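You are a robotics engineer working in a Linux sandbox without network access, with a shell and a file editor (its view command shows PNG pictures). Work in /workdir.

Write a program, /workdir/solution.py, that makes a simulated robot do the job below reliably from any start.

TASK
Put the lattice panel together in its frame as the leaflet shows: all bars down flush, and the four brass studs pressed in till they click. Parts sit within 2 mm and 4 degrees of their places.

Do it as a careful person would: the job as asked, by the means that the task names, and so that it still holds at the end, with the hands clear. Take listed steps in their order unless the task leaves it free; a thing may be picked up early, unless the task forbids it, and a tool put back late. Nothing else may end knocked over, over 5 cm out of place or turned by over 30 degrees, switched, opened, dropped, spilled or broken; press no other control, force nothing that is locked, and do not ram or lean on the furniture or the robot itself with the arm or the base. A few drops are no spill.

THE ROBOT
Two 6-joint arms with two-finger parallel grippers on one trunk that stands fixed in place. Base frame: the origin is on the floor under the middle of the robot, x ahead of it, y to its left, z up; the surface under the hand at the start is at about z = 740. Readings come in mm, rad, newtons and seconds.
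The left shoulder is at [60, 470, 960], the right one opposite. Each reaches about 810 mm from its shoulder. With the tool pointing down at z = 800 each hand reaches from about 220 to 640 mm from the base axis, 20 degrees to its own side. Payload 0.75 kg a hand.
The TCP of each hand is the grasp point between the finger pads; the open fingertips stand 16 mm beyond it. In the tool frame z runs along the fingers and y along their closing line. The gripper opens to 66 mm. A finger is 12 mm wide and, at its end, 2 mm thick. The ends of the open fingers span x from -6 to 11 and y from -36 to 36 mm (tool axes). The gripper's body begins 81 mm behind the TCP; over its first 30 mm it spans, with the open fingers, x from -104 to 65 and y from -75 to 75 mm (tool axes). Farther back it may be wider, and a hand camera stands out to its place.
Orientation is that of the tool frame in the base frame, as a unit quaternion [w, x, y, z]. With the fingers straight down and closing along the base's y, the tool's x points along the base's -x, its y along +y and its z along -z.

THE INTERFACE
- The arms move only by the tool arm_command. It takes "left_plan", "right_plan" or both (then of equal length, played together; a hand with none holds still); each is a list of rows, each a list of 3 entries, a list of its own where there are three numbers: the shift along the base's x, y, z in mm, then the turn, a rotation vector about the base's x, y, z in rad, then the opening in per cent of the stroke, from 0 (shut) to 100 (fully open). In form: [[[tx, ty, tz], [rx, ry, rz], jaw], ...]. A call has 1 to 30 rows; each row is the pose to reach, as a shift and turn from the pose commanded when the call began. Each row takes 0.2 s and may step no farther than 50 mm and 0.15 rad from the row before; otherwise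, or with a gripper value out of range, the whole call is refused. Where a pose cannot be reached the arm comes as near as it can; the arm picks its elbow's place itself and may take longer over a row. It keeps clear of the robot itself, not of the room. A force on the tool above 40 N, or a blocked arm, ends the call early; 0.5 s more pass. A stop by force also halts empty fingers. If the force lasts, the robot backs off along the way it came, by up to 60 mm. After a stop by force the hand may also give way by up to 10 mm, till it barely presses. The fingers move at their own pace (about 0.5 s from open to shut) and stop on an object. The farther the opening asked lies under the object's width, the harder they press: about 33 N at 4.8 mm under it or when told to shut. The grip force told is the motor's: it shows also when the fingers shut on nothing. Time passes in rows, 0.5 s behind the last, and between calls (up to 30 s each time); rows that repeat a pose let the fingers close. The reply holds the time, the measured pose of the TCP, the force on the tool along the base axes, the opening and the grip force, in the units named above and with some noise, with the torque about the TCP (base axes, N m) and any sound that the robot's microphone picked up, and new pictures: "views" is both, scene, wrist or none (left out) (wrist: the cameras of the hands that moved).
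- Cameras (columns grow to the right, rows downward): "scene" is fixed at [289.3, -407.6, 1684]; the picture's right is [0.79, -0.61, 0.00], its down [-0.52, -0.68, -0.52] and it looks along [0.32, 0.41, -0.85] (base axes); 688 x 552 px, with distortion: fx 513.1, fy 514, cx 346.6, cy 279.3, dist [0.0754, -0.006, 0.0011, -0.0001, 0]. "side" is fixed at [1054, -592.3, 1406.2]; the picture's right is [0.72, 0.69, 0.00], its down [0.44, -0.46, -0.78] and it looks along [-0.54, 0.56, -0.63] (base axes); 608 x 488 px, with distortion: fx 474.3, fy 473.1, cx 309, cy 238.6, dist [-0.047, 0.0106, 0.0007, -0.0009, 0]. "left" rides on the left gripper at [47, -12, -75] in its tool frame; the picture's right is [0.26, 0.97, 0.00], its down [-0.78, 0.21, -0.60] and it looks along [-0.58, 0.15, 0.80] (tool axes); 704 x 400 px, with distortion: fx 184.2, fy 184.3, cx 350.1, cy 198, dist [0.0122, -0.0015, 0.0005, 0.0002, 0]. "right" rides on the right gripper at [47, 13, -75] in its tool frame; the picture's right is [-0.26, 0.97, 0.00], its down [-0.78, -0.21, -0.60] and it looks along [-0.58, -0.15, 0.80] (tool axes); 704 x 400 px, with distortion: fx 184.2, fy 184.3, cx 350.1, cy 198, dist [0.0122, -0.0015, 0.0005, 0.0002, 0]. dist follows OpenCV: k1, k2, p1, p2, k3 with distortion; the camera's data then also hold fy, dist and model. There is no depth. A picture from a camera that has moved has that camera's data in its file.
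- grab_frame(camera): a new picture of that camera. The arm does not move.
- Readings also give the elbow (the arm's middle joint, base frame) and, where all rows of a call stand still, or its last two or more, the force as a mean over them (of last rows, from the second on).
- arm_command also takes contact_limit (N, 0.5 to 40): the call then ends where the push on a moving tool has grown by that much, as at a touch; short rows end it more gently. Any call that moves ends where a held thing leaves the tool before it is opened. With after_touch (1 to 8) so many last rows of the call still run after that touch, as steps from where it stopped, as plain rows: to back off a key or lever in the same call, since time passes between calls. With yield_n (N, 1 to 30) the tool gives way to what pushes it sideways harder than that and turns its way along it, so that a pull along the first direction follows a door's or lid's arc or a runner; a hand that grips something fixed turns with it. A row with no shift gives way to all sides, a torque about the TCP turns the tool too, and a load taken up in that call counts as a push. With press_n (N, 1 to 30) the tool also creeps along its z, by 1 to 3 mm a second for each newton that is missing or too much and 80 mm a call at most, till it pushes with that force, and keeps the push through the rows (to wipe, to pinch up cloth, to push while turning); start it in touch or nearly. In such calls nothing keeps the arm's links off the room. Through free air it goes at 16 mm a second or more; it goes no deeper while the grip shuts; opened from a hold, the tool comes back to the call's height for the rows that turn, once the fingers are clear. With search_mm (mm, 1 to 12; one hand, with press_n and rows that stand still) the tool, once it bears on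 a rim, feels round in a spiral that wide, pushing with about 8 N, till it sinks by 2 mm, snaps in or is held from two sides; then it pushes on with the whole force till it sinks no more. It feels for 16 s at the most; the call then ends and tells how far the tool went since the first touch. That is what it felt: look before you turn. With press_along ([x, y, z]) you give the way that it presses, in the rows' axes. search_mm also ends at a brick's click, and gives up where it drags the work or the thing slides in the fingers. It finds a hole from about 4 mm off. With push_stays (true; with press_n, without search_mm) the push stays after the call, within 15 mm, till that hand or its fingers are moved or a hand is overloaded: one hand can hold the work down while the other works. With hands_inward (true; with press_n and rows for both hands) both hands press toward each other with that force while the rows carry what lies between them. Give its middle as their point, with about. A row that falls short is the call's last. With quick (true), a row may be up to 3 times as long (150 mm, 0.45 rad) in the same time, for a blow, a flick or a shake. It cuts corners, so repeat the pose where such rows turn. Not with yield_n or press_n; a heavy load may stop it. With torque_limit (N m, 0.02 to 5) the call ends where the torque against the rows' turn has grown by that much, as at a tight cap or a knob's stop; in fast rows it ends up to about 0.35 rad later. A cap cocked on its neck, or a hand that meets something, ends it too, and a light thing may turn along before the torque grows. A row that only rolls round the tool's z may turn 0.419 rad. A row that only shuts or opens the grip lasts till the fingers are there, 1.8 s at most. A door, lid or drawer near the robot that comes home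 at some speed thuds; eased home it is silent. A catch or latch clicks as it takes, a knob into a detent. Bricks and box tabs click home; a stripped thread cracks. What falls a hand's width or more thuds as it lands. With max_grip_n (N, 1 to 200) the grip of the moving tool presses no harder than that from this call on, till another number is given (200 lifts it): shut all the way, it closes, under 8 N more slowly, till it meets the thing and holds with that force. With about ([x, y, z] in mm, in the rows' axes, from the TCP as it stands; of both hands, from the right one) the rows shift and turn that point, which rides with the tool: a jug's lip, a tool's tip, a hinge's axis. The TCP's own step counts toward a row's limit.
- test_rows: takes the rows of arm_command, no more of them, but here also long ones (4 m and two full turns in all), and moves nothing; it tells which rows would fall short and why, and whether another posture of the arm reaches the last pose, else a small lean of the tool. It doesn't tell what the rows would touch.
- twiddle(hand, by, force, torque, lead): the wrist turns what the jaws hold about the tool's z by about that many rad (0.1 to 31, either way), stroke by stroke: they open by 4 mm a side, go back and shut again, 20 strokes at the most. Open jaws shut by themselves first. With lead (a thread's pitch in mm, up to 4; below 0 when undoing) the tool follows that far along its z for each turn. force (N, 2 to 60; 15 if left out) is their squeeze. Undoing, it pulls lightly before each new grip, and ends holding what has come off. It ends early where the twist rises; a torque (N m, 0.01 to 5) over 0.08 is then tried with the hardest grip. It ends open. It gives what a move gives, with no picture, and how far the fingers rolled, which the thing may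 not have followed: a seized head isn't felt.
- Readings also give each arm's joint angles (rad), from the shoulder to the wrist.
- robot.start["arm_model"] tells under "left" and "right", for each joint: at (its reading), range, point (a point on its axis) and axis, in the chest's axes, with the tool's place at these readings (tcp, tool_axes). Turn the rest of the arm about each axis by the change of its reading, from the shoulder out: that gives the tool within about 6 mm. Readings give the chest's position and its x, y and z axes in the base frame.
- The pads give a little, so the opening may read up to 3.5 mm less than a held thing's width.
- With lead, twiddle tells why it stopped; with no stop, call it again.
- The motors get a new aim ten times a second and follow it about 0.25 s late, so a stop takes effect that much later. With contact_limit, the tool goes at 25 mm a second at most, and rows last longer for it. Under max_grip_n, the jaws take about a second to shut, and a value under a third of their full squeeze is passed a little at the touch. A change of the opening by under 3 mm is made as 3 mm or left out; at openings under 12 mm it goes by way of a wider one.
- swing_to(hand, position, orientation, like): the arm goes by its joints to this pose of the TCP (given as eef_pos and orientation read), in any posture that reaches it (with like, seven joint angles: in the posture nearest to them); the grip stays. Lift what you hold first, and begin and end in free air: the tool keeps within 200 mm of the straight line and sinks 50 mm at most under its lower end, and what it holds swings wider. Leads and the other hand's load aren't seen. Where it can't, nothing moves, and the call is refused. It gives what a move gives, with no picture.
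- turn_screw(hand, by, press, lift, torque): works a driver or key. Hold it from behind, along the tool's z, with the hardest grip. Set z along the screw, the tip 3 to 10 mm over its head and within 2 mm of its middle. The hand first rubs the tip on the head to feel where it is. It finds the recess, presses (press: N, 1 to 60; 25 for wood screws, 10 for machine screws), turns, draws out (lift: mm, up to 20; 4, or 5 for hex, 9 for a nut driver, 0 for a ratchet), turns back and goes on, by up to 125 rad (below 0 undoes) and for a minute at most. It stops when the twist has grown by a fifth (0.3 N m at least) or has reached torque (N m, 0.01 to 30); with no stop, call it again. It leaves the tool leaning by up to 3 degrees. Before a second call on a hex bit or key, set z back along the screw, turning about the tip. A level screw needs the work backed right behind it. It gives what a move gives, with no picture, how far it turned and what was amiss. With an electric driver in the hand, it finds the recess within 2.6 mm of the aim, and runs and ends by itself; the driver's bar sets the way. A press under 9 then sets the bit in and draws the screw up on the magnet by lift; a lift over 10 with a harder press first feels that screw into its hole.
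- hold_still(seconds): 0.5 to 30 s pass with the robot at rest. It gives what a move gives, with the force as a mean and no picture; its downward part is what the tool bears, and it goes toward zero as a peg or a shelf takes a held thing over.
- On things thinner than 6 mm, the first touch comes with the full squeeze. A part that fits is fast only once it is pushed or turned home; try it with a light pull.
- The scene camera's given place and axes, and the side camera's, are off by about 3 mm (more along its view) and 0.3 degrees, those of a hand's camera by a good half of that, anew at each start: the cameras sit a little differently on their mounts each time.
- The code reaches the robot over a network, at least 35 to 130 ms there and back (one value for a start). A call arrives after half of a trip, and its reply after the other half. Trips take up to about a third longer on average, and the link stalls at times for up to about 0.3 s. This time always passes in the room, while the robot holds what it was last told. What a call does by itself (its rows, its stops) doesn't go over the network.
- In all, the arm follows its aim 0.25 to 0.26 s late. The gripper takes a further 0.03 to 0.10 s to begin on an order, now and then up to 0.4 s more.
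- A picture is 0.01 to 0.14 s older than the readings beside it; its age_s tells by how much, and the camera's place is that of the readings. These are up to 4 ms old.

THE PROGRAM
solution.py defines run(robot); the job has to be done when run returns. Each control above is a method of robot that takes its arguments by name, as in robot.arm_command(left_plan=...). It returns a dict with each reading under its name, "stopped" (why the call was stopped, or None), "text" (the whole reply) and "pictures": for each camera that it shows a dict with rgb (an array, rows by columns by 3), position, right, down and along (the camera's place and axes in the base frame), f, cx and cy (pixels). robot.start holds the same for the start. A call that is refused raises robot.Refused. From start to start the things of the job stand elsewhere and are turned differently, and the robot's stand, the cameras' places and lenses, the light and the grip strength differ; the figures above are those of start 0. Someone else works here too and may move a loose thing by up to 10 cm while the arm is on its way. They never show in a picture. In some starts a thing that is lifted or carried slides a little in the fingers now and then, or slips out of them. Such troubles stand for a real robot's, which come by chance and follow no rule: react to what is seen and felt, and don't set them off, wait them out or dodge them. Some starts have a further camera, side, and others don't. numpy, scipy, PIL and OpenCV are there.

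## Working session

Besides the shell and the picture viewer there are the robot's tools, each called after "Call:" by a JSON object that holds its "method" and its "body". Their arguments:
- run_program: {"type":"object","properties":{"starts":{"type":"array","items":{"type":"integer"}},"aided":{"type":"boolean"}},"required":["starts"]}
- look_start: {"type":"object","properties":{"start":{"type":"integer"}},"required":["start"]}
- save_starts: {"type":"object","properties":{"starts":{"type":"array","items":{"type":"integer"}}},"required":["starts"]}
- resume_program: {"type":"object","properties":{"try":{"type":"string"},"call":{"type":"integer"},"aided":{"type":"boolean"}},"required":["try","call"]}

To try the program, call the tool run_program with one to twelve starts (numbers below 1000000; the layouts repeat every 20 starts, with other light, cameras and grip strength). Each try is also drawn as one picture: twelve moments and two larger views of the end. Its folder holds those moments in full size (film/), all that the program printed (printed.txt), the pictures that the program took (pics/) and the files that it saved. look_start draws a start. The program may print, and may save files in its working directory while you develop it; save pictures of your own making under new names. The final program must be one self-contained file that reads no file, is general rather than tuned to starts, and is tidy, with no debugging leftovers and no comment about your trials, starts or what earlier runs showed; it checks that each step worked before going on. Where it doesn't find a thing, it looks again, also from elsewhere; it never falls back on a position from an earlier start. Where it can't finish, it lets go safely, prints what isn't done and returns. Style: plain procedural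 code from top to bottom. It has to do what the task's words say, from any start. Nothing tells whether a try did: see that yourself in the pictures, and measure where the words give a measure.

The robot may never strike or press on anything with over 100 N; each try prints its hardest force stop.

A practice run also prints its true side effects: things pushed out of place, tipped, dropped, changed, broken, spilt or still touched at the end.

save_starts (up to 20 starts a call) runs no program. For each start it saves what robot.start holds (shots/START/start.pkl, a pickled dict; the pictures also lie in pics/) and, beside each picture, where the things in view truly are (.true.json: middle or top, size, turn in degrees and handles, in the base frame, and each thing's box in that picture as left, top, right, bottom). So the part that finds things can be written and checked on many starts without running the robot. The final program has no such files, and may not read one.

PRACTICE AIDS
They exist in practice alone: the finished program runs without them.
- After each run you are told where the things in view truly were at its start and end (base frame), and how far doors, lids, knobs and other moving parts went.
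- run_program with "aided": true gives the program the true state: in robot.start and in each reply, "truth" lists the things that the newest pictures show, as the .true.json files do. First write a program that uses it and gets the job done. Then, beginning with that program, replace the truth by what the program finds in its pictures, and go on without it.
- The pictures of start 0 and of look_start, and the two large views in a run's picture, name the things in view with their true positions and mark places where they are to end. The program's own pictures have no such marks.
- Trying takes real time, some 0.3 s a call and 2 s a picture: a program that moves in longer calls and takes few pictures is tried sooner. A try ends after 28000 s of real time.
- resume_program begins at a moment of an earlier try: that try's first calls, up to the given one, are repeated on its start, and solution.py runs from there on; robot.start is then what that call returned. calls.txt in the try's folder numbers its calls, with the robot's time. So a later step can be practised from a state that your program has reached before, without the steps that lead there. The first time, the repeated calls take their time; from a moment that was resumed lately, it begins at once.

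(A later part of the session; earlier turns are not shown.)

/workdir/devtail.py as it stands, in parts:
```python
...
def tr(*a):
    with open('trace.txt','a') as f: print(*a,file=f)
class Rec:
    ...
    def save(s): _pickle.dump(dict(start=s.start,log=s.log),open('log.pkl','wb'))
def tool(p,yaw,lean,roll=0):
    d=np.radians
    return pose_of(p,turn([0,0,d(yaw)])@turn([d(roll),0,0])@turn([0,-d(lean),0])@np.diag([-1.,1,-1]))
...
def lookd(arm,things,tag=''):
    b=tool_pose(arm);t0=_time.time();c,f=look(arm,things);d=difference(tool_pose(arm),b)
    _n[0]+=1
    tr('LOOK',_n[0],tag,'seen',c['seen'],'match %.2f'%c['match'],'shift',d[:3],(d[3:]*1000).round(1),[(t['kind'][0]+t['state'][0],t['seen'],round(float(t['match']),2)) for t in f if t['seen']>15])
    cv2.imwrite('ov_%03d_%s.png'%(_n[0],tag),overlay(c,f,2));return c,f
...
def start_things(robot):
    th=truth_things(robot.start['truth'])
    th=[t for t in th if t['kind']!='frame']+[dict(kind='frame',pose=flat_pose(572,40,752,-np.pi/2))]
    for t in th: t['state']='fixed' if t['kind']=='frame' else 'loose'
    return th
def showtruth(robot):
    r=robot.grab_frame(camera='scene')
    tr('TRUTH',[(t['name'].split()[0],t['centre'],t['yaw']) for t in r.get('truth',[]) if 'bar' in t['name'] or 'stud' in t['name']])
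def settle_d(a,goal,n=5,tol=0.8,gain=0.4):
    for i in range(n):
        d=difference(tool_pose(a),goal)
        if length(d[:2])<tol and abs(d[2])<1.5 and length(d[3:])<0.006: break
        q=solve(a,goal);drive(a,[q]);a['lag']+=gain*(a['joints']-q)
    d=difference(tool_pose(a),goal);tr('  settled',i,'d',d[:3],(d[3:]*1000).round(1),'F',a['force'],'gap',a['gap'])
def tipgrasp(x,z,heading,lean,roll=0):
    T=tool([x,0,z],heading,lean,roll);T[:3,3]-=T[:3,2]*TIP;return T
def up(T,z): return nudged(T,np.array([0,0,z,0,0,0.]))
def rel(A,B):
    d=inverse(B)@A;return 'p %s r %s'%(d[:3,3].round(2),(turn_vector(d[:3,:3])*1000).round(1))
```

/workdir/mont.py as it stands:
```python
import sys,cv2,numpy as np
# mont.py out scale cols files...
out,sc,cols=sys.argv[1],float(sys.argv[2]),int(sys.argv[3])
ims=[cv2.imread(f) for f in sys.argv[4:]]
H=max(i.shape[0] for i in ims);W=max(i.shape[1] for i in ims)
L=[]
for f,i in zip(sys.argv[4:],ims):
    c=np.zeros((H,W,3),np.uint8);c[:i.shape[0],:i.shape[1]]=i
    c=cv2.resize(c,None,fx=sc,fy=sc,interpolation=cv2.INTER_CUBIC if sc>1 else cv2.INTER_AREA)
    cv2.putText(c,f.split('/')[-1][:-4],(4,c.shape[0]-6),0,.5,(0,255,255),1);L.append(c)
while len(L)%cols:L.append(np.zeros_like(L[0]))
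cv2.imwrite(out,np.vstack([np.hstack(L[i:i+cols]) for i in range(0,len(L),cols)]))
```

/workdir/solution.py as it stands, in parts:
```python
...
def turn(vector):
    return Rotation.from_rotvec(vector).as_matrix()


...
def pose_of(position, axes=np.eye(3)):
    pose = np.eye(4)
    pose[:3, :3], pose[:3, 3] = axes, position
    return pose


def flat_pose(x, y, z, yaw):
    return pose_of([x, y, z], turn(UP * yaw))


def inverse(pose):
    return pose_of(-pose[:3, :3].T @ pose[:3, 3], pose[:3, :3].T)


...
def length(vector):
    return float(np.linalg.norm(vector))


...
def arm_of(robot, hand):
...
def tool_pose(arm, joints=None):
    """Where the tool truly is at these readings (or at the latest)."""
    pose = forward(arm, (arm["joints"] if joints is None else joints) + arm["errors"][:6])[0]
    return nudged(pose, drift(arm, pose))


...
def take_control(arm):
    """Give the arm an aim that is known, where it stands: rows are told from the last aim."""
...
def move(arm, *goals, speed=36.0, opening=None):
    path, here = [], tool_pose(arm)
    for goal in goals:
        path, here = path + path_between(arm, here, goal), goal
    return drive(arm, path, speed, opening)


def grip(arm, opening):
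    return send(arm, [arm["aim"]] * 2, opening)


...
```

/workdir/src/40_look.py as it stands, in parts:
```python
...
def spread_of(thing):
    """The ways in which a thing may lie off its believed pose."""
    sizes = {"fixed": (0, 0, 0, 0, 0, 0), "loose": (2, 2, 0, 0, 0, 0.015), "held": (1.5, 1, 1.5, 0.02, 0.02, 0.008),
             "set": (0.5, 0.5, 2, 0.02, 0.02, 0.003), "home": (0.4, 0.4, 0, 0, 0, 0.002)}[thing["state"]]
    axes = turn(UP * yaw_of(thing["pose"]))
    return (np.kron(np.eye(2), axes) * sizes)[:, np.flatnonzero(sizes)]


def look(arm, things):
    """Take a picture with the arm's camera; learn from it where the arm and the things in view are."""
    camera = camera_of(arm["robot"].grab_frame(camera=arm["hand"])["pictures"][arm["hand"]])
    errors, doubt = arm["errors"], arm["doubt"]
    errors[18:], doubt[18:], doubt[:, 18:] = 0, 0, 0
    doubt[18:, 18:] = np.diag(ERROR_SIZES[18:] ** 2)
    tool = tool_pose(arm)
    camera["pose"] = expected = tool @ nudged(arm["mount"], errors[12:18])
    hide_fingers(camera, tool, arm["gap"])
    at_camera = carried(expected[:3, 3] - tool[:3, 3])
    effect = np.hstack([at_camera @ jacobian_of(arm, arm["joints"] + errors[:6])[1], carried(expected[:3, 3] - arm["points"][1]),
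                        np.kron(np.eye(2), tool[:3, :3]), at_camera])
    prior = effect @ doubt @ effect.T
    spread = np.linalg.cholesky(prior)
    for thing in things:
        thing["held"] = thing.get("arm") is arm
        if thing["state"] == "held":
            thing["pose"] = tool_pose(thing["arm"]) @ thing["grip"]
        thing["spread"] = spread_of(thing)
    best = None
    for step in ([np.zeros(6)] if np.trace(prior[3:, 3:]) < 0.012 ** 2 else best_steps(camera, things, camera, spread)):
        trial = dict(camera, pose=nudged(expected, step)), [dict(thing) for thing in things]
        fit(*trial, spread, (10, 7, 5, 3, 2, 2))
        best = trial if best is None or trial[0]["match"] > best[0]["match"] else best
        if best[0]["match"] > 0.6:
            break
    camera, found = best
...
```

```bash
cd /workdir; for d in runs/012*; do echo $d; cut -c1-220 $d/trace.txt | grep -v -e settled -e LOOK; done
```

```text
runs/012_start0
=== k 0 lean 20 [634.0, -165.0, 752.0] 3.0
grip p [ 1.22 -0.1   2.48] r [-2.9 -1.4 -4.4]
0 True grip p [ 1.19 -0.09  2.71] r [-15.4  -0.9  -2. ] 13.1 0.78 None
2 True grip p [ 1.2  -0.15  2.81] r [-19.1  -2.   -0.5] 13.1 0.77 None
=== k 1 lean 22 [634.0, -164.0, 752.0] 3.0
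grip p [-0.2  -0.11  0.32] r [ 1.9 -3.6  4.1]
0 True grip p [-0.25 -0.09  0.17] r [-9.9  3.8  6.3] 13.2 0.62 None
2 True grip p [-0.28 -0.14  0.25] r [-14.7   2.5   5.8] 13.2 0.63 None
=== k 2 lean 25 [633.0, -165.0, 752.0] 3.0
grip p [ 0.85 -0.12  0.93] r [-1.5  5.8  6.5]
0 True grip p [ 0.83 -0.09  0.94] r [-9.6 10.7  8.6] 13.2 0.6 None
2 True grip p [ 0.84 -0.08  0.97] r [-10.4  10.5   7.9] 13.2 0.59 None
=== k 0 lean 20 [631.0, -167.0, 752.0] 3.0
grip p [ 1.65 -0.06  2.04] r [-1.2 -1.4 -2. ]
0 True grip p [ 1.63 -0.07  2.15] r [-11.5   0.1   0.8] 13.1 0.65 None
2 True grip p [ 1.63 -0.09  2.21] r [-15.1  -0.8   1.8] 13.1 0.65 None
=== k 1 lean 22 [632.0, -167.0, 752.0] 3.0
grip p [-0.44 -0.13  0.81] r [-1.  -2.7  0.5]
0 True grip p [-0.45 -0.11  0.75] r [-12.2   0.6   3.7] 13.2 0.63 None
2 True grip p [-0.48 -0.13  0.89] r [-16.3  -0.9   3.1] 13.2 0.64 None
=== k 2 lean 25 [632.0, -166.0, 752.0] 3.0
grip p [-0.89 -0.09  0.31] r [-0.5 -3.9  5. ]
0 True grip p [-0.87 -0.13  0.38] r [-10.5  -3.1   7.6] 13.2 0.57 None
2 True grip p [-0.87 -0.15  0.39] r [-12.8  -4.    7.4] 13.2 0.57 None
=== k 0 lean 20 [632.0, -166.0, 752.0] 3.0
grip p [-1.32 -0.17 -0.67] r [ -6.5 -10.6  -0. ]
0 True grip p [-1.33 -0.24 -0.45] r [-19.6  -9.3   2.3] 13.2 0.68 None
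2 True grip p [-1.33 -0.27 -0.37] r [-23.1 -10.3   2.4] 13.2 0.66 None
=== k 1 lean 22 [634.0, -164.0, 752.0] 3.0
grip p [ 0.95 -0.17  0.71] r [-4.3  0.9  0.4]
0 True grip p [ 0.95 -0.16  0.73] r [-14.4   1.4   2.9] 13.2 0.64 None
2 True grip p [ 0.94 -0.19  0.85] r [-17.6  -0.1   2.5] 13.2 0.62 None
=== k 2 lean 25 [635.0, -164.0, 752.0] 3.0
grip p [-0.15 -0.08  0.46] r [-5.2 -3.   5.5]
0 True grip p [-0.13 -0.11  0.54] r [-11.4  -0.1   7. ] 13.2 0.59 None
2 True grip p [-0.13 -0.14  0.56] r [-13.5  -0.9   6.8] 13.2 0.6 None
=== k 0 lean 20 [635.0, -163.0, 752.0] 3.0
grip p [-0.95 -0.18  1.03] r [-4.1 -8.3  2.8]
0 True grip p [-1.01 -0.18  1.21] r [-18.7  -2.9   4.6] 13.2 0.77 None
2 True grip p [-1.01 -0.19  1.26] r [-22.2  -3.5   4.3] 13.2 0.68 None
=== k 1 lean 22 [634.0, -163.0, 752.0] 3.0
grip p [ 0.64 -0.06  2.17] r [ 4.8 -3.7  2. ]
0 True grip p [ 0.61 -0.03  2.2 ] r [-6.4 -0.4  4.5] 13.1 0.63 None
2 True grip p [ 0.59 -0.08  2.33] r [-9.9 -1.8  5. ] 13.1 0.64 None
=== k 2 lean 25 [633.0, -163.0, 752.0] 3.0
grip p [ 0.05 -0.11  1.17] r [-4.2 -0.6  3.5]
0 True grip p [ 0.04 -0.07  1.27] r [-11.3   2.9   6.5] 13.1 0.61 None
2 True grip p [ 0.05 -0.06  1.26] r [-12.4   2.5   6.5] 13.1 0.6 None
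runs/012_start1
=== k 0 lean 20 [537.0, -182.0, 752.0] -2.0
grip p [-0.73 -0.41  1.05] r [-4.2 -7.7 -0.6]
0 True grip p [-0.85 -0.4   1.32] r [-12.5  -4.3   3.3] 13.2 0.64 None
2 True grip p [-0.8  -0.44  1.35] r [-15.3  -4.7   4.7] 13.2 0.64 None
=== k 1 lean 22 [536.0, -182.0, 752.0] -2.0
grip p [ 1.37 -0.26  2.36] r [8.  1.7 5.4]
0 True grip p [ 1.39 -0.21  2.26] r [-1.1  3.2  8.2] 13.2 0.61 None
2 True grip p [ 1.39 -0.26  2.3 ] r [-5.4  2.4  8.9] 13.2 0.58 None
=== k 2 lean 25 [536.0, -182.0, 752.0] -2.0
grip p [ 0.17 -0.23 -0.43] r [-8.5 -1.3  4.1]
0 True grip p [ 0.15 -0.25 -0.39] r [-11.4   0.3   7.2] 13.2 0.64 None
2 True grip p [ 0.14 -0.26 -0.42] r [-11.5  -0.1   8.3] 13.2 0.62 None
=== k 0 lean 20 [537.0, -183.0, 752.0] -2.0
grip p [-0.05 -0.29 -0.27] r [-7.9 -2.3  2.9]
0 True grip p [-0.09 -0.31 -0.07] r [-16.4  -1.4   4.9] 13.2 0.65 None
2 True grip p [-0.09 -0.3  -0.03] r [-18.1  -1.7   5. ] 13.2 0.63 None
=== k 1 lean 22 [537.0, -182.0, 752.0] -2.0
grip p [ 0.94 -0.23  1.82] r [ 2.9 -2.6  3. ]
0 True grip p [ 0.89 -0.17  1.75] r [-5.6  3.   6.1] 13.2 0.62 None
2 True grip p [ 0.89 -0.17  1.78] r [-8.   2.8  6.2] 13.2 0.61 None
=== k 2 lean 25 [536.0, -184.0, 752.0] -2.0
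grip p [ 0.68 -0.13  0.46] r [-2.4  3.9 -4.8]
0 True grip p [ 0.68 -0.13  0.54] r [-10.1   5.7  -1.2] 13.2 0.64 None
2 True grip p [ 0.68 -0.16  0.56] r [-11.9   4.5   1.1] 13.2 0.67 None
=== k 0 lean 20 [536.0, -182.0, 752.0] -2.0
grip p [-0.25 -0.2  -0.31] r [-4.  -2.   3.2]
0 True grip p [-0.27 -0.23 -0.15] r [-13.2  -2.8   5.6] 13.2 0.67 None
2 True grip p [-0.28 -0.24  0.05] r [-16.9  -3.8   5.4] 13.2 0.74 None
=== k 1 lean 22 [536.0, -182.0, 752.0] -2.0
grip p [ 2.13 -0.19  1.2 ] r [7.  4.8 5. ]
0 True grip p [ 2.14 -0.1   1.05] r [-3.   6.3  7.8] 13.2 0.59 None
2 True grip p [ 2.14 -0.13  1.12] r [-5.3  5.6  8. ] 13.2 0.58 None
=== k 2 lean 25 [535.0, -184.0, 752.0] -2.0
grip p [ 0.94 -0.07  0.69] r [-1.8  5.1  2.2]
0 True grip p [ 0.94 -0.06  0.73] r [-7.2  5.3  4.3] 13.2 0.65 None
2 True grip p [ 0.95 -0.07  0.74] r [-8.4  4.2  4.8] 13.2 0.63 None
=== k 0 lean 20 [536.0, -184.0, 752.0] -2.0
grip p [ 0.54 -0.14  1.8 ] r [-3.2 -0.6  0.9]
0 True grip p [ 0.5  -0.09  1.95] r [-8.8  3.8  2.7] 13.2 0.62 None
2 True grip p [ 0.51 -0.1   2.  ] r [-11.6   3.7   3. ] 13.2 0.62 None
=== k 1 lean 22 [535.0, -184.0, 752.0] -2.0
grip p [ 0.21 -0.12  0.91] r [ 1.  -0.5 -1.4]
0 True grip p [ 0.19 -0.06  0.83] r [-5.7  3.6  2.9] 13.2 0.62 None
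2 True grip p [ 0.17 -0.1   0.82] r [-10.1   3.6   5. ] 13.2 0.63 None
=== k 2 lean 25 [535.0, -186.0, 752.0] -2.0
grip p [ 0.8  -0.08  0.55] r [-5.2  3.7  2.8]
0 True grip p [ 0.79 -0.08  0.53] r [-11.8   4.7   6.1] 13.2 0.64 None
2 True grip p [ 0.79 -0.14  0.57] r [-13.7   3.3   7.5] 13.2 0.65 None
runs/012_start3
=== k 0 lean 20 [604.0, -181.0, 752.0] -3.0
grip p [ 0.85 -0.38  2.47] r [ 6.  -3.9  3.1]
0 True grip p [ 0.8  -0.13  2.44] r [ 0.3 -0.2  4.2] 13.0 0.64 None
2 True grip p [ 0.95 -0.01  2.03] r [2.6 2.8 3.4] 13.0 0.59 None
=== k 1 lean 22 [603.0, -185.0, 752.0] -3.0
grip p [ 0.01 -0.23 -0.14] r [-1.2 -1.3  8.7]
0 True grip p [-0.01 -0.18  0.03] r [-7.9 -1.  10.5] 13.0 0.62 None
2 True grip p [-0.   -0.23  0.05] r [-11.5  -1.7  11.2] 13.0 0.59 None
=== k 2 lean 25 [602.0, -186.0, 752.0] -3.0
grip p [-0.49 -0.04  0.31] r [ 2.3 -0.4  0.5]
0 True grip p [-0.51 -0.02  0.39] r [-5.1 -1.9  5.1] 13.0 0.55 None
2 True grip p [-0.48 -0.06  0.45] r [-7.4 -2.   6.5] 13.0 0.59 None
=== k 0 lean 20 [600.0, -188.0, 752.0] -3.0
grip p [ 1.55 -0.19  2.91] r [4.7 0.7 2.2]
0 True grip p [ 1.55 -0.19  2.91] r [4.7 0.7 2.2] 13.0 0.43 None
2 True grip p [1.92 0.23 1.86] r [ 6.6 12.4  2.4] 13.0 0.54 None
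=== k 1 lean 22 [601.0, -189.0, 752.0] -3.0
grip p [-0.92 -0.11 -1.43] r [-10.2 -10.3  -0.9]
0 True grip p [-0.92 -0.09 -1.44] r [-16.6  -6.5   2.2] 13.2 0.53 None
2 True grip p [-0.9  -0.11 -1.36] r [-18.1  -6.6   2.6] 13.2 0.55 None
=== k 2 lean 25 [602.0, -188.0, 752.0] -3.0
grip p [0.07 0.14 1.98] r [ 1.5 -0.   4.4]
0 True grip p [0.08 0.08 2.19] r [-5.  -3.   8.2] 13.0 0.6 None
2 True grip p [0.06 0.08 2.13] r [-6.4 -4.5  7.9] 13.0 0.61 None
=== k 0 lean 20 [600.0, -191.0, 752.0] -4.0
grip p [ 1.67 -0.03  3.03] r [-0.3 -4.4  0.7]
0 True grip p [1.75 0.15 2.66] r [-0.6  3.8  1.6] 13.0 0.53 None
2 True grip p [2.05 0.37 1.95] r [10.3 10.3 -0.2] 13.0 0.57 None
=== k 1 lean 22 [601.0, -193.0, 752.0] -4.0
grip p [1.13 0.04 1.13] r [-3.  -1.1  3.3]
0 True grip p [1.09 0.01 1.29] r [-7.3  1.4  6.8] 13.0 0.53 None
2 True grip p [1.12 0.05 1.17] r [-7.3  1.7  7. ] 13.0 0.59 None
=== k 2 lean 25 [601.0, -192.0, 752.0] -4.0
grip p [-1.1   0.08 -1.04] r [-5.9 -3.7  4.5]
0 True grip p [-1.08  0.   -0.73] r [-14.5  -4.8   7.2] 13.2 0.57 None
2 True grip p [-1.09 -0.01 -0.84] r [-14.6  -4.3   7.3] 13.2 0.6 None
=== k 0 lean 20 [600.0, -193.0, 752.0] -4.0
grip p [-0.86 -0.03  0.71] r [  1.4 -10.2   1.2]
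0 True grip p [-0.89 -0.02  0.86] r [-11.2  -9.1   4.3] 13.2 0.62 None
2 True grip p [-0.86 -0.02  0.87] r [-14.2  -9.2   4.2] 13.2 0.7 None
=== k 1 lean 22 [600.0, -194.0, 752.0] -4.0
grip p [-0.4  -0.02  1.92] r [-9.5 -6.2 -4.5]
0 True grip p [-0.48  0.07  2.13] r [-13.4   0.7  -0.5] 13.0 0.57 None
2 True grip p [-0.49  0.02  2.23] r [-16.1   0.1   1.8] 13.0 0.57 None
=== k 2 lean 25 [599.0, -195.0, 752.0] -4.0
grip p [2.32 0.23 1.98] r [-0.5  6.4  2.8]
0 True grip p [2.29 0.21 2.06] r [-3.7  7.8  5.9] 13.0 0.61 None
2 True grip p [2.31 0.17 2.17] r [-6.3  6.5  6.4] 13.0 0.6 None
```

```bash
cd /workdir; cat >> devtail.py <<'E'
_drive=drive;DRV=[]
def drive(arm,path,*a,**k):
    before=arm['joints'].copy();r=_drive(arm,path,*a,**k)
    DRV.append(dict(h=arm['hand'],before=before,path=np.array(path),after=arm['joints'].copy(),lag=arm['lag'].copy(),ok=r,aim=arm['aim'].copy()));return r
_save=Rec.save
def _save2(s): _save(s);_pickle.dump(DRV,open('drv.pkl','wb'))
Rec.save=_save2
E
python - <<'E'
s=open('/workdir/src/40_look.py').read()
s=s.replace('"held": (1.5, 1, 1.5, 0.02, 0.02, 0.008)','"held": (2, 0.3, 2, 0.003, 0.02, 0.003)')
s=s.replace('''            thing["pose"] = tool_pose(thing["arm"]) @ thing["grip"]
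''','''            thing["pose"] = tool_pose(thing["arm"]) @ squared(thing["grip"])
''')
s=s.replace('''def look(arm, things):''','''def squared(grip):
    """A thing's pose in the tool's axes, once the pads have centred it and turned it flat to themselves."""
    across = grip[1, :3] / length(grip[1, :3]) if False else grip[:3, 1]
    spin = np.cross(across, [0, np.sign(across[1]), 0])
    return pose_of(grip[:3, 3] * [1, 0, 1], turn(spin * np.arcsin(length(spin)) / (length(spin) + 1e-12)) @ grip[:3, :3])


def look(arm, things):''').replace("grip[1, :3] / length(grip[1, :3]) if False else grip[:3, 1]","grip[:3, 1]")
open('/workdir/src/40_look.py','w').write(s)
E
cat > exp10.py <<'E'
def pick(a,things,bar,G):
    move(a,up(bar['pose']@G,70),up(bar['pose']@G,35),opening=26);lookd(a,things,'hover')
    settle_d(a,up(bar['pose']@G,25),3);move(a,bar['pose']@G);settle_d(a,bar['pose']@G)
    grip(a,0);tr('gap',a['gap'],a['reply'][a['hand']+'_grip_force'],a['force'],'tool',rel(tool_pose(a),bar['pose']@G))
    bar.update(state='held',arm=a,grip=inverse(tool_pose(a))@bar['pose'])
    move(a,up(tool_pose(a),50),speed=16);lookd(a,things,'lifted');tr('grip',rel(inverse(bar['grip']),G),a['gap'])
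def insert(a,things,bar,G,S):
    robot=a['robot']
    move(a,up(S@G,50),speed=25);lookd(a,things,'over');tr('grip',rel(inverse(bar['grip']),G),'bar',rel(bar['pose'],S))
    for z in (28,19,15,7):
        move(a,up(S,z)@inverse(bar['grip']),speed=6)
        if z in (28,15): settle_d(a,up(S,z)@inverse(bar['grip']))
        lookd(a,things,'z%d'%z);tr(z,'grip',rel(inverse(bar['grip']),G),'bar',rel(bar['pose'],S),a['force'])
    grip(a,22);bar.update(state='set',arm=None);bar['pose']=up(S,2);lookd(a,things,'open');tr('bar',rel(bar['pose'],S))
    move(a,up(tool_pose(a),50),speed=12);lookd(a,things,'clear');tr('bar',rel(bar['pose'],S));showtruth(robot)
def run(robot):
    robot=Rec(robot)
    try:
        things=start_things(robot);frame=things[-1]
        a=arm_of(robot,'right');take_control(a)
        move(a,tool([450,-150,900],30,10),opening=32);lookd(a,things,'cal')
        move(a,tool([509,-44,830],90,25));lookd(a,things,'cal')
        move(a,tool([520,-150,830],10,25));lookd(a,things,'cal')
        for slot,k,lean in ((509,1,27),(551,2,30)):
            bar=max([t for t in things if t['kind']=='long' and t['state']=='loose'],key=lambda t:t['pose'][1,3])
            G=tipgrasp(-42*k+3,-6,0,lean)
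            pick(a,things,bar,G)
            insert(a,things,bar,G,frame['pose']@flat_pose(0,slot-572,0,np.pi))
        move(a,tool([350,-350,950],0,0))
        a=arm_of(robot,'left');take_control(a)
        move(a,tool([450,150,900],-30,10),opening=32);lookd(a,things,'cal')
        move(a,tool([509,144,830],-90,25));lookd(a,things,'cal')
        move(a,tool([520,250,830],-10,25));lookd(a,things,'cal')
        for slot,k,lean in ((61,0,24),(19,1,25)):
            bar=min([t for t in things if t['kind']=='short' and t['state']=='loose'],key=lambda t:t['pose'][0,3])
            G=tipgrasp(-42*k+3,-6,0,lean)
            pick(a,things,bar,G)
            insert(a,things,bar,G,frame['pose']@flat_pose(40-slot,0,0,np.pi/2))
    finally: robot.save()
E
cat src/[0-4]*.py devtail.py exp10.py > solution.py
```

```text
(no output)
```

Call:
{"method": "run_program", "body": {"starts": [1], "aided": true}}

```text
start 1: the program crashed; ended at 121 s after 87 calls; force stops 0; side effects: jali short0 is still touched; picture: runs/013_start1/film.png
truly, at the start (base frame, mm): long teak bar middle [537.0, -182.0, 752.0], turned -2.0 degrees; long teak bar middle [616.0, -230.0, 752.0], turned -4.0 degrees; long teak bar middle [568.0, -280.0, 752.0], turned -3.0 degrees; long teak bar middle [611.0, -327.0, 752.0], turned 3.0 degrees; short ash bar middle [385.0, 338.0, 752.0], turned -121.0 degrees; short ash bar middle [513.0, 415.0, 752.0], turned -84.0 degrees; short ash bar middle [573.0, 403.0, 752.0], turned -89.0 degrees; short ash bar middle [610.0, 363.0, 752.0], turned -91.0 degrees; short ash bar middle [647.0, 366.0, 752.0], turned -88.0 degrees; short ash bar middle [710.0, 386.0, 752.0], turned -103.0 degrees; brass stud middle [509.0, -380.0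, 758.0], turned -90.0 degrees; brass stud middle [561.0, -380.0, 758.0], turned -90.0 degrees; brass stud middle [613.0, -380.0, 758.0], turned -90.0 degrees; brass stud middle [665.0, -380.0, 758.0], turned -90.0 degrees; lattice frame middle [572.0, 40.0, 752.0], turned -90.0 degrees
truly, at the end (base frame, mm): long teak bar middle [509.0, 44.0, 758.0], turned 90.0 degrees; long teak bar middle [551.0, 41.0, 752.0], turned 90.0 degrees; long teak bar middle [568.0, -280.0, 752.0], turned -3.0 degrees; long teak bar middle [611.0, -327.0, 752.0], turned 3.0 degrees; short ash bar middle [571.0, 62.0, 771.0], turned 0.0 degrees; short ash bar middle [513.0, 415.0, 752.0], turned -84.0 degrees; short ash bar middle [573.0, 403.0, 752.0], turned -89.0 degrees; short ash bar middle [610.0, 363.0, 752.0], turned -91.0 degrees; short ash bar middle [647.0, 366.0, 752.0], turned -88.0 degrees; short ash bar middle [710.0, 386.0, 752.0], turned -103.0 degrees; brass stud middle [509.0, -380.0, 758.0], turned -90.0 degrees; brass stud middle [561.0, -380.0, 758.0], turned -90.0 degrees; brass stud middle [613.0, -380.0, 758.0], turned -90.0 degrees; brass stud middle [665.0, -380.0, 758.0], turned -90.0 degrees; lattice frame middle [572.0, 41.0, 752.0], turned -90.0 degrees; leaflet middle [850.0, 256.0, 873.0], turned -107.0 degrees
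Traceback (most recent call last):
  File "solution.py", line 707, in run
    insert(a,things,bar,G,frame['pose']@flat_pose(40-slot,0,0,np.pi/2))
    ~~~~~~^^^^^^^^^^^^^^^^^^^^^^^^^^^^^^^^^^^^^^^^^^^^^^^^^^^^^^^^^^^^^
  File "solution.py", line 680, in insert
    move(a,up(S,z)@inverse(bar['grip']),speed=6)
    ~~~~^^^^^^^^^^^^^^^^^^^^^^^^^^^^^^^^^^^^^^^^
  File "solution.py", line 541, in move
    path, here = path + path_between(arm, here, goal), goal
                 ~~~~~^~~~~~~~~~~~~~~~~~~~~~~~~~~~~~~
TypeError: can only concatenate list (not "NoneType") to list
```

```bash
cd /workdir; cut -c1-150 runs/013*/trace.txt
```

```text
LOOK 1 cal seen 1351 match 0.79 shift [ 0.82  0.36 -1.26] [-15.8   0.4 -10. ] [('ll', 223, 0.92), ('ll', 103, 0.83), ('ll', 223, 0.85), ('ll', 223, 0.
LOOK 2 cal seen 773 match 0.81 shift [ 0.14 -0.79  0.87] [ 2.5 -1.9  1.3] [('sl', 31, 0.68), ('sl', 29, 0.76), ('sl', 25, 0.64), ('sl', 27, 0.78), ('f
LOOK 3 cal seen 1403 match 0.76 shift [ 0.03 -0.47  0.01] [-0.6  0.9 -0.7] [('ll', 202, 0.81), ('ll', 207, 0.89), ('ll', 293, 0.8), ('ll', 247, 0.67),
LOOK 4 hover seen 1141 match 0.76 shift [-0.02  0.09 -0.2 ] [1.5 0.3 0.4] [('ll', 300, 0.69), ('ll', 144, 0.9), ('ll', 238, 0.84), ('ll', 131, 0.73), 
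  settled 2 d [-0.2  -0.47 -1.47] [-1.9  1.9 -2.1] F [ 1.9  0.9 -1.7] gap 26.0
  settled 2 d [ 0.73  0.16 -0.35] [ 1.4 -4.5  0.3] F [ 3.2  2.3 -1.9] gap 26.0
gap 13.2 32.5 [2.6 0.7 0.1] tool p [-0.43 -0.49  0.64] r [ 0.9 -5.2 -0.9]
LOOK 5 lifted seen 1088 match 0.77 shift [-0.09 -0.22 -0.15] [-0.8 -0.3 -1.1] [('lh', 168, 0.61), ('ll', 92, 0.9), ('ll', 266, 0.84), ('ll', 159, 0.76
grip p [-0.41  0.02  1.34] r [-0.4 -1.7  1.2] 13.2
LOOK 6 over seen 700 match 0.72 shift [-0.23  0.27  0.04] [ 1.2 -1.1  1.6] [('lh', 181, 0.68), ('sl', 29, 0.72), ('sl', 16, 0.62), ('ff', 468, 0.75)]
grip p [-0.44  0.17  1.04] r [-0.7 -0.6  1.6] bar p [ 0.21  0.08 57.12] r [-3.5 -5.2  8.5]
  settled 3 d [-0.1  -0.69 -0.45] [-2.3  0.8  0.4] F [-8.  -5.6  0. ] gap 13.2
LOOK 7 z28 seen 630 match 0.77 shift [-0.25 -0.24  0.06] [0.2 1.  0. ] [('lh', 181, 0.62), ('sl', 27, 0.7), ('ff', 402, 0.85)]
28 grip p [-0.47  0.08  1.25] r [-0.2 -2.2  2.1] bar p [-1.08  0.51 27.61] r [2.  3.7 1.1] [-8.  -5.6  0. ]
LOOK 8 z19 seen 607 match 0.76 shift [ 0.22 -0.12 -0.19] [-0.1 -1.2  0. ] [('lh', 180, 0.59), ('sl', 20, 0.65), ('ff', 383, 0.85)]
19 grip p [-0.52  0.08  1.3 ] r [ 0.  -2.8  1.6] bar p [ 0.35 -0.33 19.06] r [-1.  -4.   0.3] [-0.9 -0.4 -0.7]
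  settled 0 d [ 0.31  0.02 -0.06] [ 2.6 -0.7 -1.3] F [ 6.8  5.8 -1.1] gap 13.2
LOOK 9 z15 seen 601 match 0.78 shift [0.07 0.04 0.25] [-0.1  0.7 -0.6] [('lh', 180, 0.62), ('sl', 19, 0.68), ('ff', 375, 0.85)]
15 grip p [-0.5   0.03  1.37] r [ 0.5 -2.   1.7] bar p [ 0.06 -0.4  15.4 ] r [ 0.3 -3.3 -1.6] [ 6.8  5.8 -1.1]
LOOK 10 z7 seen 583 match 0.77 shift [ 0.11 -0.12 -0.17] [-0.4 -0.5  0.6] [('lh', 176, 0.6), ('sl', 16, 0.69), ('sl', 19, 0.74), ('ff', 360, 0.87)]
7 grip p [-0.46 -0.04  1.41] r [ 0.3 -9.7  1.1] bar p [ 3.23 -0.54 11.96] r [-8.3 -4.7 -1.5] [ 3.8  3.2 -0.1]
LOOK 11 open seen 705 match 0.64 shift [-0.    0.1   0.01] [-0.2 -0.4  0.4] [('ls', 279, 0.34), ('sl', 17, 0.59), ('sl', 16, 0.62), ('sl', 23, 0.78), 
bar p [0. 0. 2.] r [0. 0. 0.]
LOOK 12 clear seen 814 match 0.70 shift [-0.12 -0.46 -0.19] [0.7 0.9 0.6] [('ls', 238, 0.62), ('sl', 23, 0.74), ('sl', 29, 0.72), ('sl', 24, 0.75), ('
bar p [1.02 0.1  7.71] r [-9.8 -7.4 -2.5]
TRUTH [('long', [509.0, 43.0, 758.0], 90.0), ('long', [616.0, -230.0, 752.0], -4.0), ('long', [568.0, -280.0, 752.0], -3.0), ('long', [611.0, -327.0, 
LOOK 13 hover seen 1158 match 0.73 shift [-0.15  0.31 -0.17] [ 0.4  0.7 -2.5] [('ls', 19, 0.32), ('ll', 274, 0.72), ('ll', 271, 0.73), ('ll', 219, 0.7
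  settled 2 d [-0.31  0.58 -0.92] [4.5 1.3 0.7] F [ 3.7  2.5 -1.7] gap 26.0
  settled 2 d [-0.47 -0.16 -0.29] [ 1.7  2.5 -3.3] F [-0.1 -0.1 -1.5] gap 26.0
gap 13.2 33.1 [3.1 3.4 1. ] tool p [ 0.42  0.94 -0.07] r [-6.2  1.3  3.3]
LOOK 14 lifted seen 1119 match 0.78 shift [0.04 0.04 0.17] [-0.4 -0.9  0. ] [('lh', 169, 0.71), ('ll', 230, 0.86), ('ll', 258, 0.7), ('sl', 39, 0.31),
grip p [0.25 0.2  0.29] r [0.1 2.2 2.4] 13.2
LOOK 15 over seen 955 match 0.77 shift [0.26 0.15 0.05] [-0.5  0.3 -0.7] [('ls', 156, 0.68), ('lh', 167, 0.59), ('sl', 23, 0.43), ('sl', 17, 0.76), ('
grip p [ 0.15 -0.12  0.17] r [-1.6  8.4 -1.7] bar p [-1.13 -0.15 48.78] r [ 2.3  0.2 -6.5]
  settled 0 d [ 0.06 -0.78  0.15] [-3.8  1.7  2.9] F [-5.8 -3.3 -0.1] gap 13.2
LOOK 16 z28 seen 936 match 0.77 shift [ 0.08  0.13 -0.35] [ 0.3 -0.3 -0.3] [('ls', 149, 0.68), ('lh', 166, 0.58), ('sl', 17, 0.65), ('sl', 16, 0.75), 
28 grip p [ 0.14 -0.21  0.43] r [-2.5  4.  -2.5] bar p [-0.85  0.08 27.32] r [1.1 7.9 1.4] [-5.8 -3.3 -0.1]
LOOK 17 z19 seen 920 match 0.76 shift [0.16 0.01 0.52] [0.5 0.  0.2] [('ls', 141, 0.65), ('lh', 154, 0.61), ('sl', 17, 0.65), ('sl', 17, 0.71), ('ff',
19 grip p [ 0.22 -0.23  0.61] r [-2.2 -3.1 -2.1] bar p [-0.96  0.33 22.13] r [-6.5 13.5  7.1] [-11.2  -7.4   2. ]
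  settled 1 d [ 0.33 -0.27  0.07] [-3.8 -3.5  1.8] F [ 1.2  2.3 -0.2] gap 13.2
LOOK 18 z15 seen 891 match 0.73 shift [-0.43 -0.15 -0.3 ] [-0.7  0.  -1.3] [('ls', 129, 0.64), ('lh', 166, 0.58), ('sl', 17, 0.59), ('sl', 20, 0.65), 
15 grip p [ 0.23 -0.24  0.61] r [-1.1 -5.7 -1.9] bar p [-0.47  0.2  14.14] r [-2.6  7.   1.2] [ 1.2  2.3 -0.2]
LOOK 19 z7 seen 861 match 0.74 shift [-0.2  -0.21  0.04] [-0.   0.2 -0.1] [('ls', 122, 0.7), ('lh', 170, 0.6), ('sl', 18, 0.67), ('ff', 530, 0.79)]
7 grip p [ 0.33 -0.12  0.56] r [  0.2 -10.2   0.3] bar p [ 0.03 -1.17 11.68] r [-4.7  1.   0.2] [8.  4.9 3.4]
LOOK 20 open seen 965 match 0.73 shift [ 0.19 -0.13 -0.22] [-0.3  1.3  0.6] [('ls', 122, 0.73), ('ls', 247, 0.7), ('sl', 20, 0.45), ('sl', 22, 0.55), 
bar p [-0.15 -0.21  0.25] r [-4.9  0.9 -1.2]
LOOK 21 clear seen 1126 match 0.77 shift [-0.01 -0.1   0.13] [-0.  -0.7 -0.5] [('ls', 153, 0.67), ('ls', 267, 0.68), ('sl', 31, 0.61), ('sl', 25, 0.64
bar p [-0.12 -0.36  0.34] r [-23.6   0.5  -1.4]
TRUTH [('long', [509.0, 44.0, 758.0], 90.0), ('long', [551.0, 41.0, 752.0], 90.0), ('long', [568.0, -280.0, 752.0], -3.0), ('long', [611.0, -327.0, 75
LOOK 22 cal seen 1426 match 0.73 shift [-1.74 -2.52  3.14] [-26.7   6.8  44. ] [('ls', 122, 0.8), ('ls', 61, 0.8), ('ll', 75, 0.88), ('ll', 39, 0.72),
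LOOK 23 cal seen 1374 match 0.74 shift [ 0.47  1.88 -1.86] [ 3.7 -0.5  1.2] [('ls', 301, 0.71), ('ls', 209, 0.85), ('ll', 72, 0.83), ('ll', 57, 0.6), 
LOOK 24 cal seen 1594 match 0.79 shift [-0.07 -0.6   0.08] [-0.8 -1.4 -1.7] [('ls', 287, 0.67), ('ls', 317, 0.86), ('ll', 28, 0.71), ('sl', 220, 0.78)
LOOK 25 hover seen 592 match 0.74 shift [-0.2   0.57  0.35] [2.7 1.1 2.2] [('sl', 185, 0.71), ('sl', 76, 0.68), ('ff', 316, 0.79)]
  settled 2 d [-0.5   0.24 -0.13] [ 1.   3.3 -0.8] F [-1.   1.   0.9] gap 26.0
  settled 0 d [-0.5   0.25 -0.63] [ 1.1  1.4 -0.4] F [-2.7  0.1 -0.6] gap 26.0
gap 13.2 32.8 [-2.7  0.5  0.3] tool p [ 0.31 -0.74  0.58] r [2.9 0.5 0.8]
LOOK 26 lifted seen 633 match 0.79 shift [-0.06 -0.26 -0.08] [-0.7  0.1 -0.8] [('ls', 32, 0.66), ('sh', 118, 0.81), ('sl', 95, 0.74), ('ff', 377, 0.82
grip p [-0.03 -0.06  0.66] r [-2.   5.4  0.1] 13.2
LOOK 27 over seen 1726 match 0.77 shift [-0.51 -0.07  0.1 ] [-1.4 -2.3  0.5] [('ls', 238, 0.73), ('ls', 506, 0.81), ('ll', 18, 0.83), ('sh', 114, 0.38
grip p [-0.03 -0.06  0.66] r [-2.   5.4  0.1] bar p [-2.02 -0.57 50.83] r [-0.3 -0.2 -1. ]
  settled 2 d [-0.02 -0.39  0.6 ] [-0.2 -0.4 -0.8] F [-1.6  2.1  0.1] gap 13.2
LOOK 28 z28 seen 1627 match 0.80 shift [-0.16 -0.2  -0.64] [ 0.4  1.2 -1.1] [('ls', 229, 0.71), ('ls', 556, 0.81), ('sh', 114, 0.45), ('sl', 61, 0.92)
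28 grip p [-0.03 -0.06  0.66] r [-2.   5.4  0.1] bar p [ 0.11 -0.43 28.47] r [2.4 0.6 0. ] [-1.6  2.1  0.1]
LOOK 29 z19 seen 1586 match 0.80 shift [0.22 0.1  0.07] [0.4 0.  0.8] [('ls', 226, 0.68), ('ls', 562, 0.8), ('sh', 110, 0.55), ('sl', 56, 0.93), ('sl'
19 grip p [-0.21 -0.05  1.5 ] r [0.3 0.9 0.1] bar p [-1.27  0.62 18.97] r [3.2 6.1 2.4] [-9.7  8.7 -0.4]
```

```bash
cd /workdir; R=runs/013_start1; python mont.py pics/a.png 1 1 $R/ov_023*.png $R/ov_029*.png; python mont.py pics/b.png 1 1 $R/ov_010*.png $R/ov_021*.png
```

```text
(no output)
```

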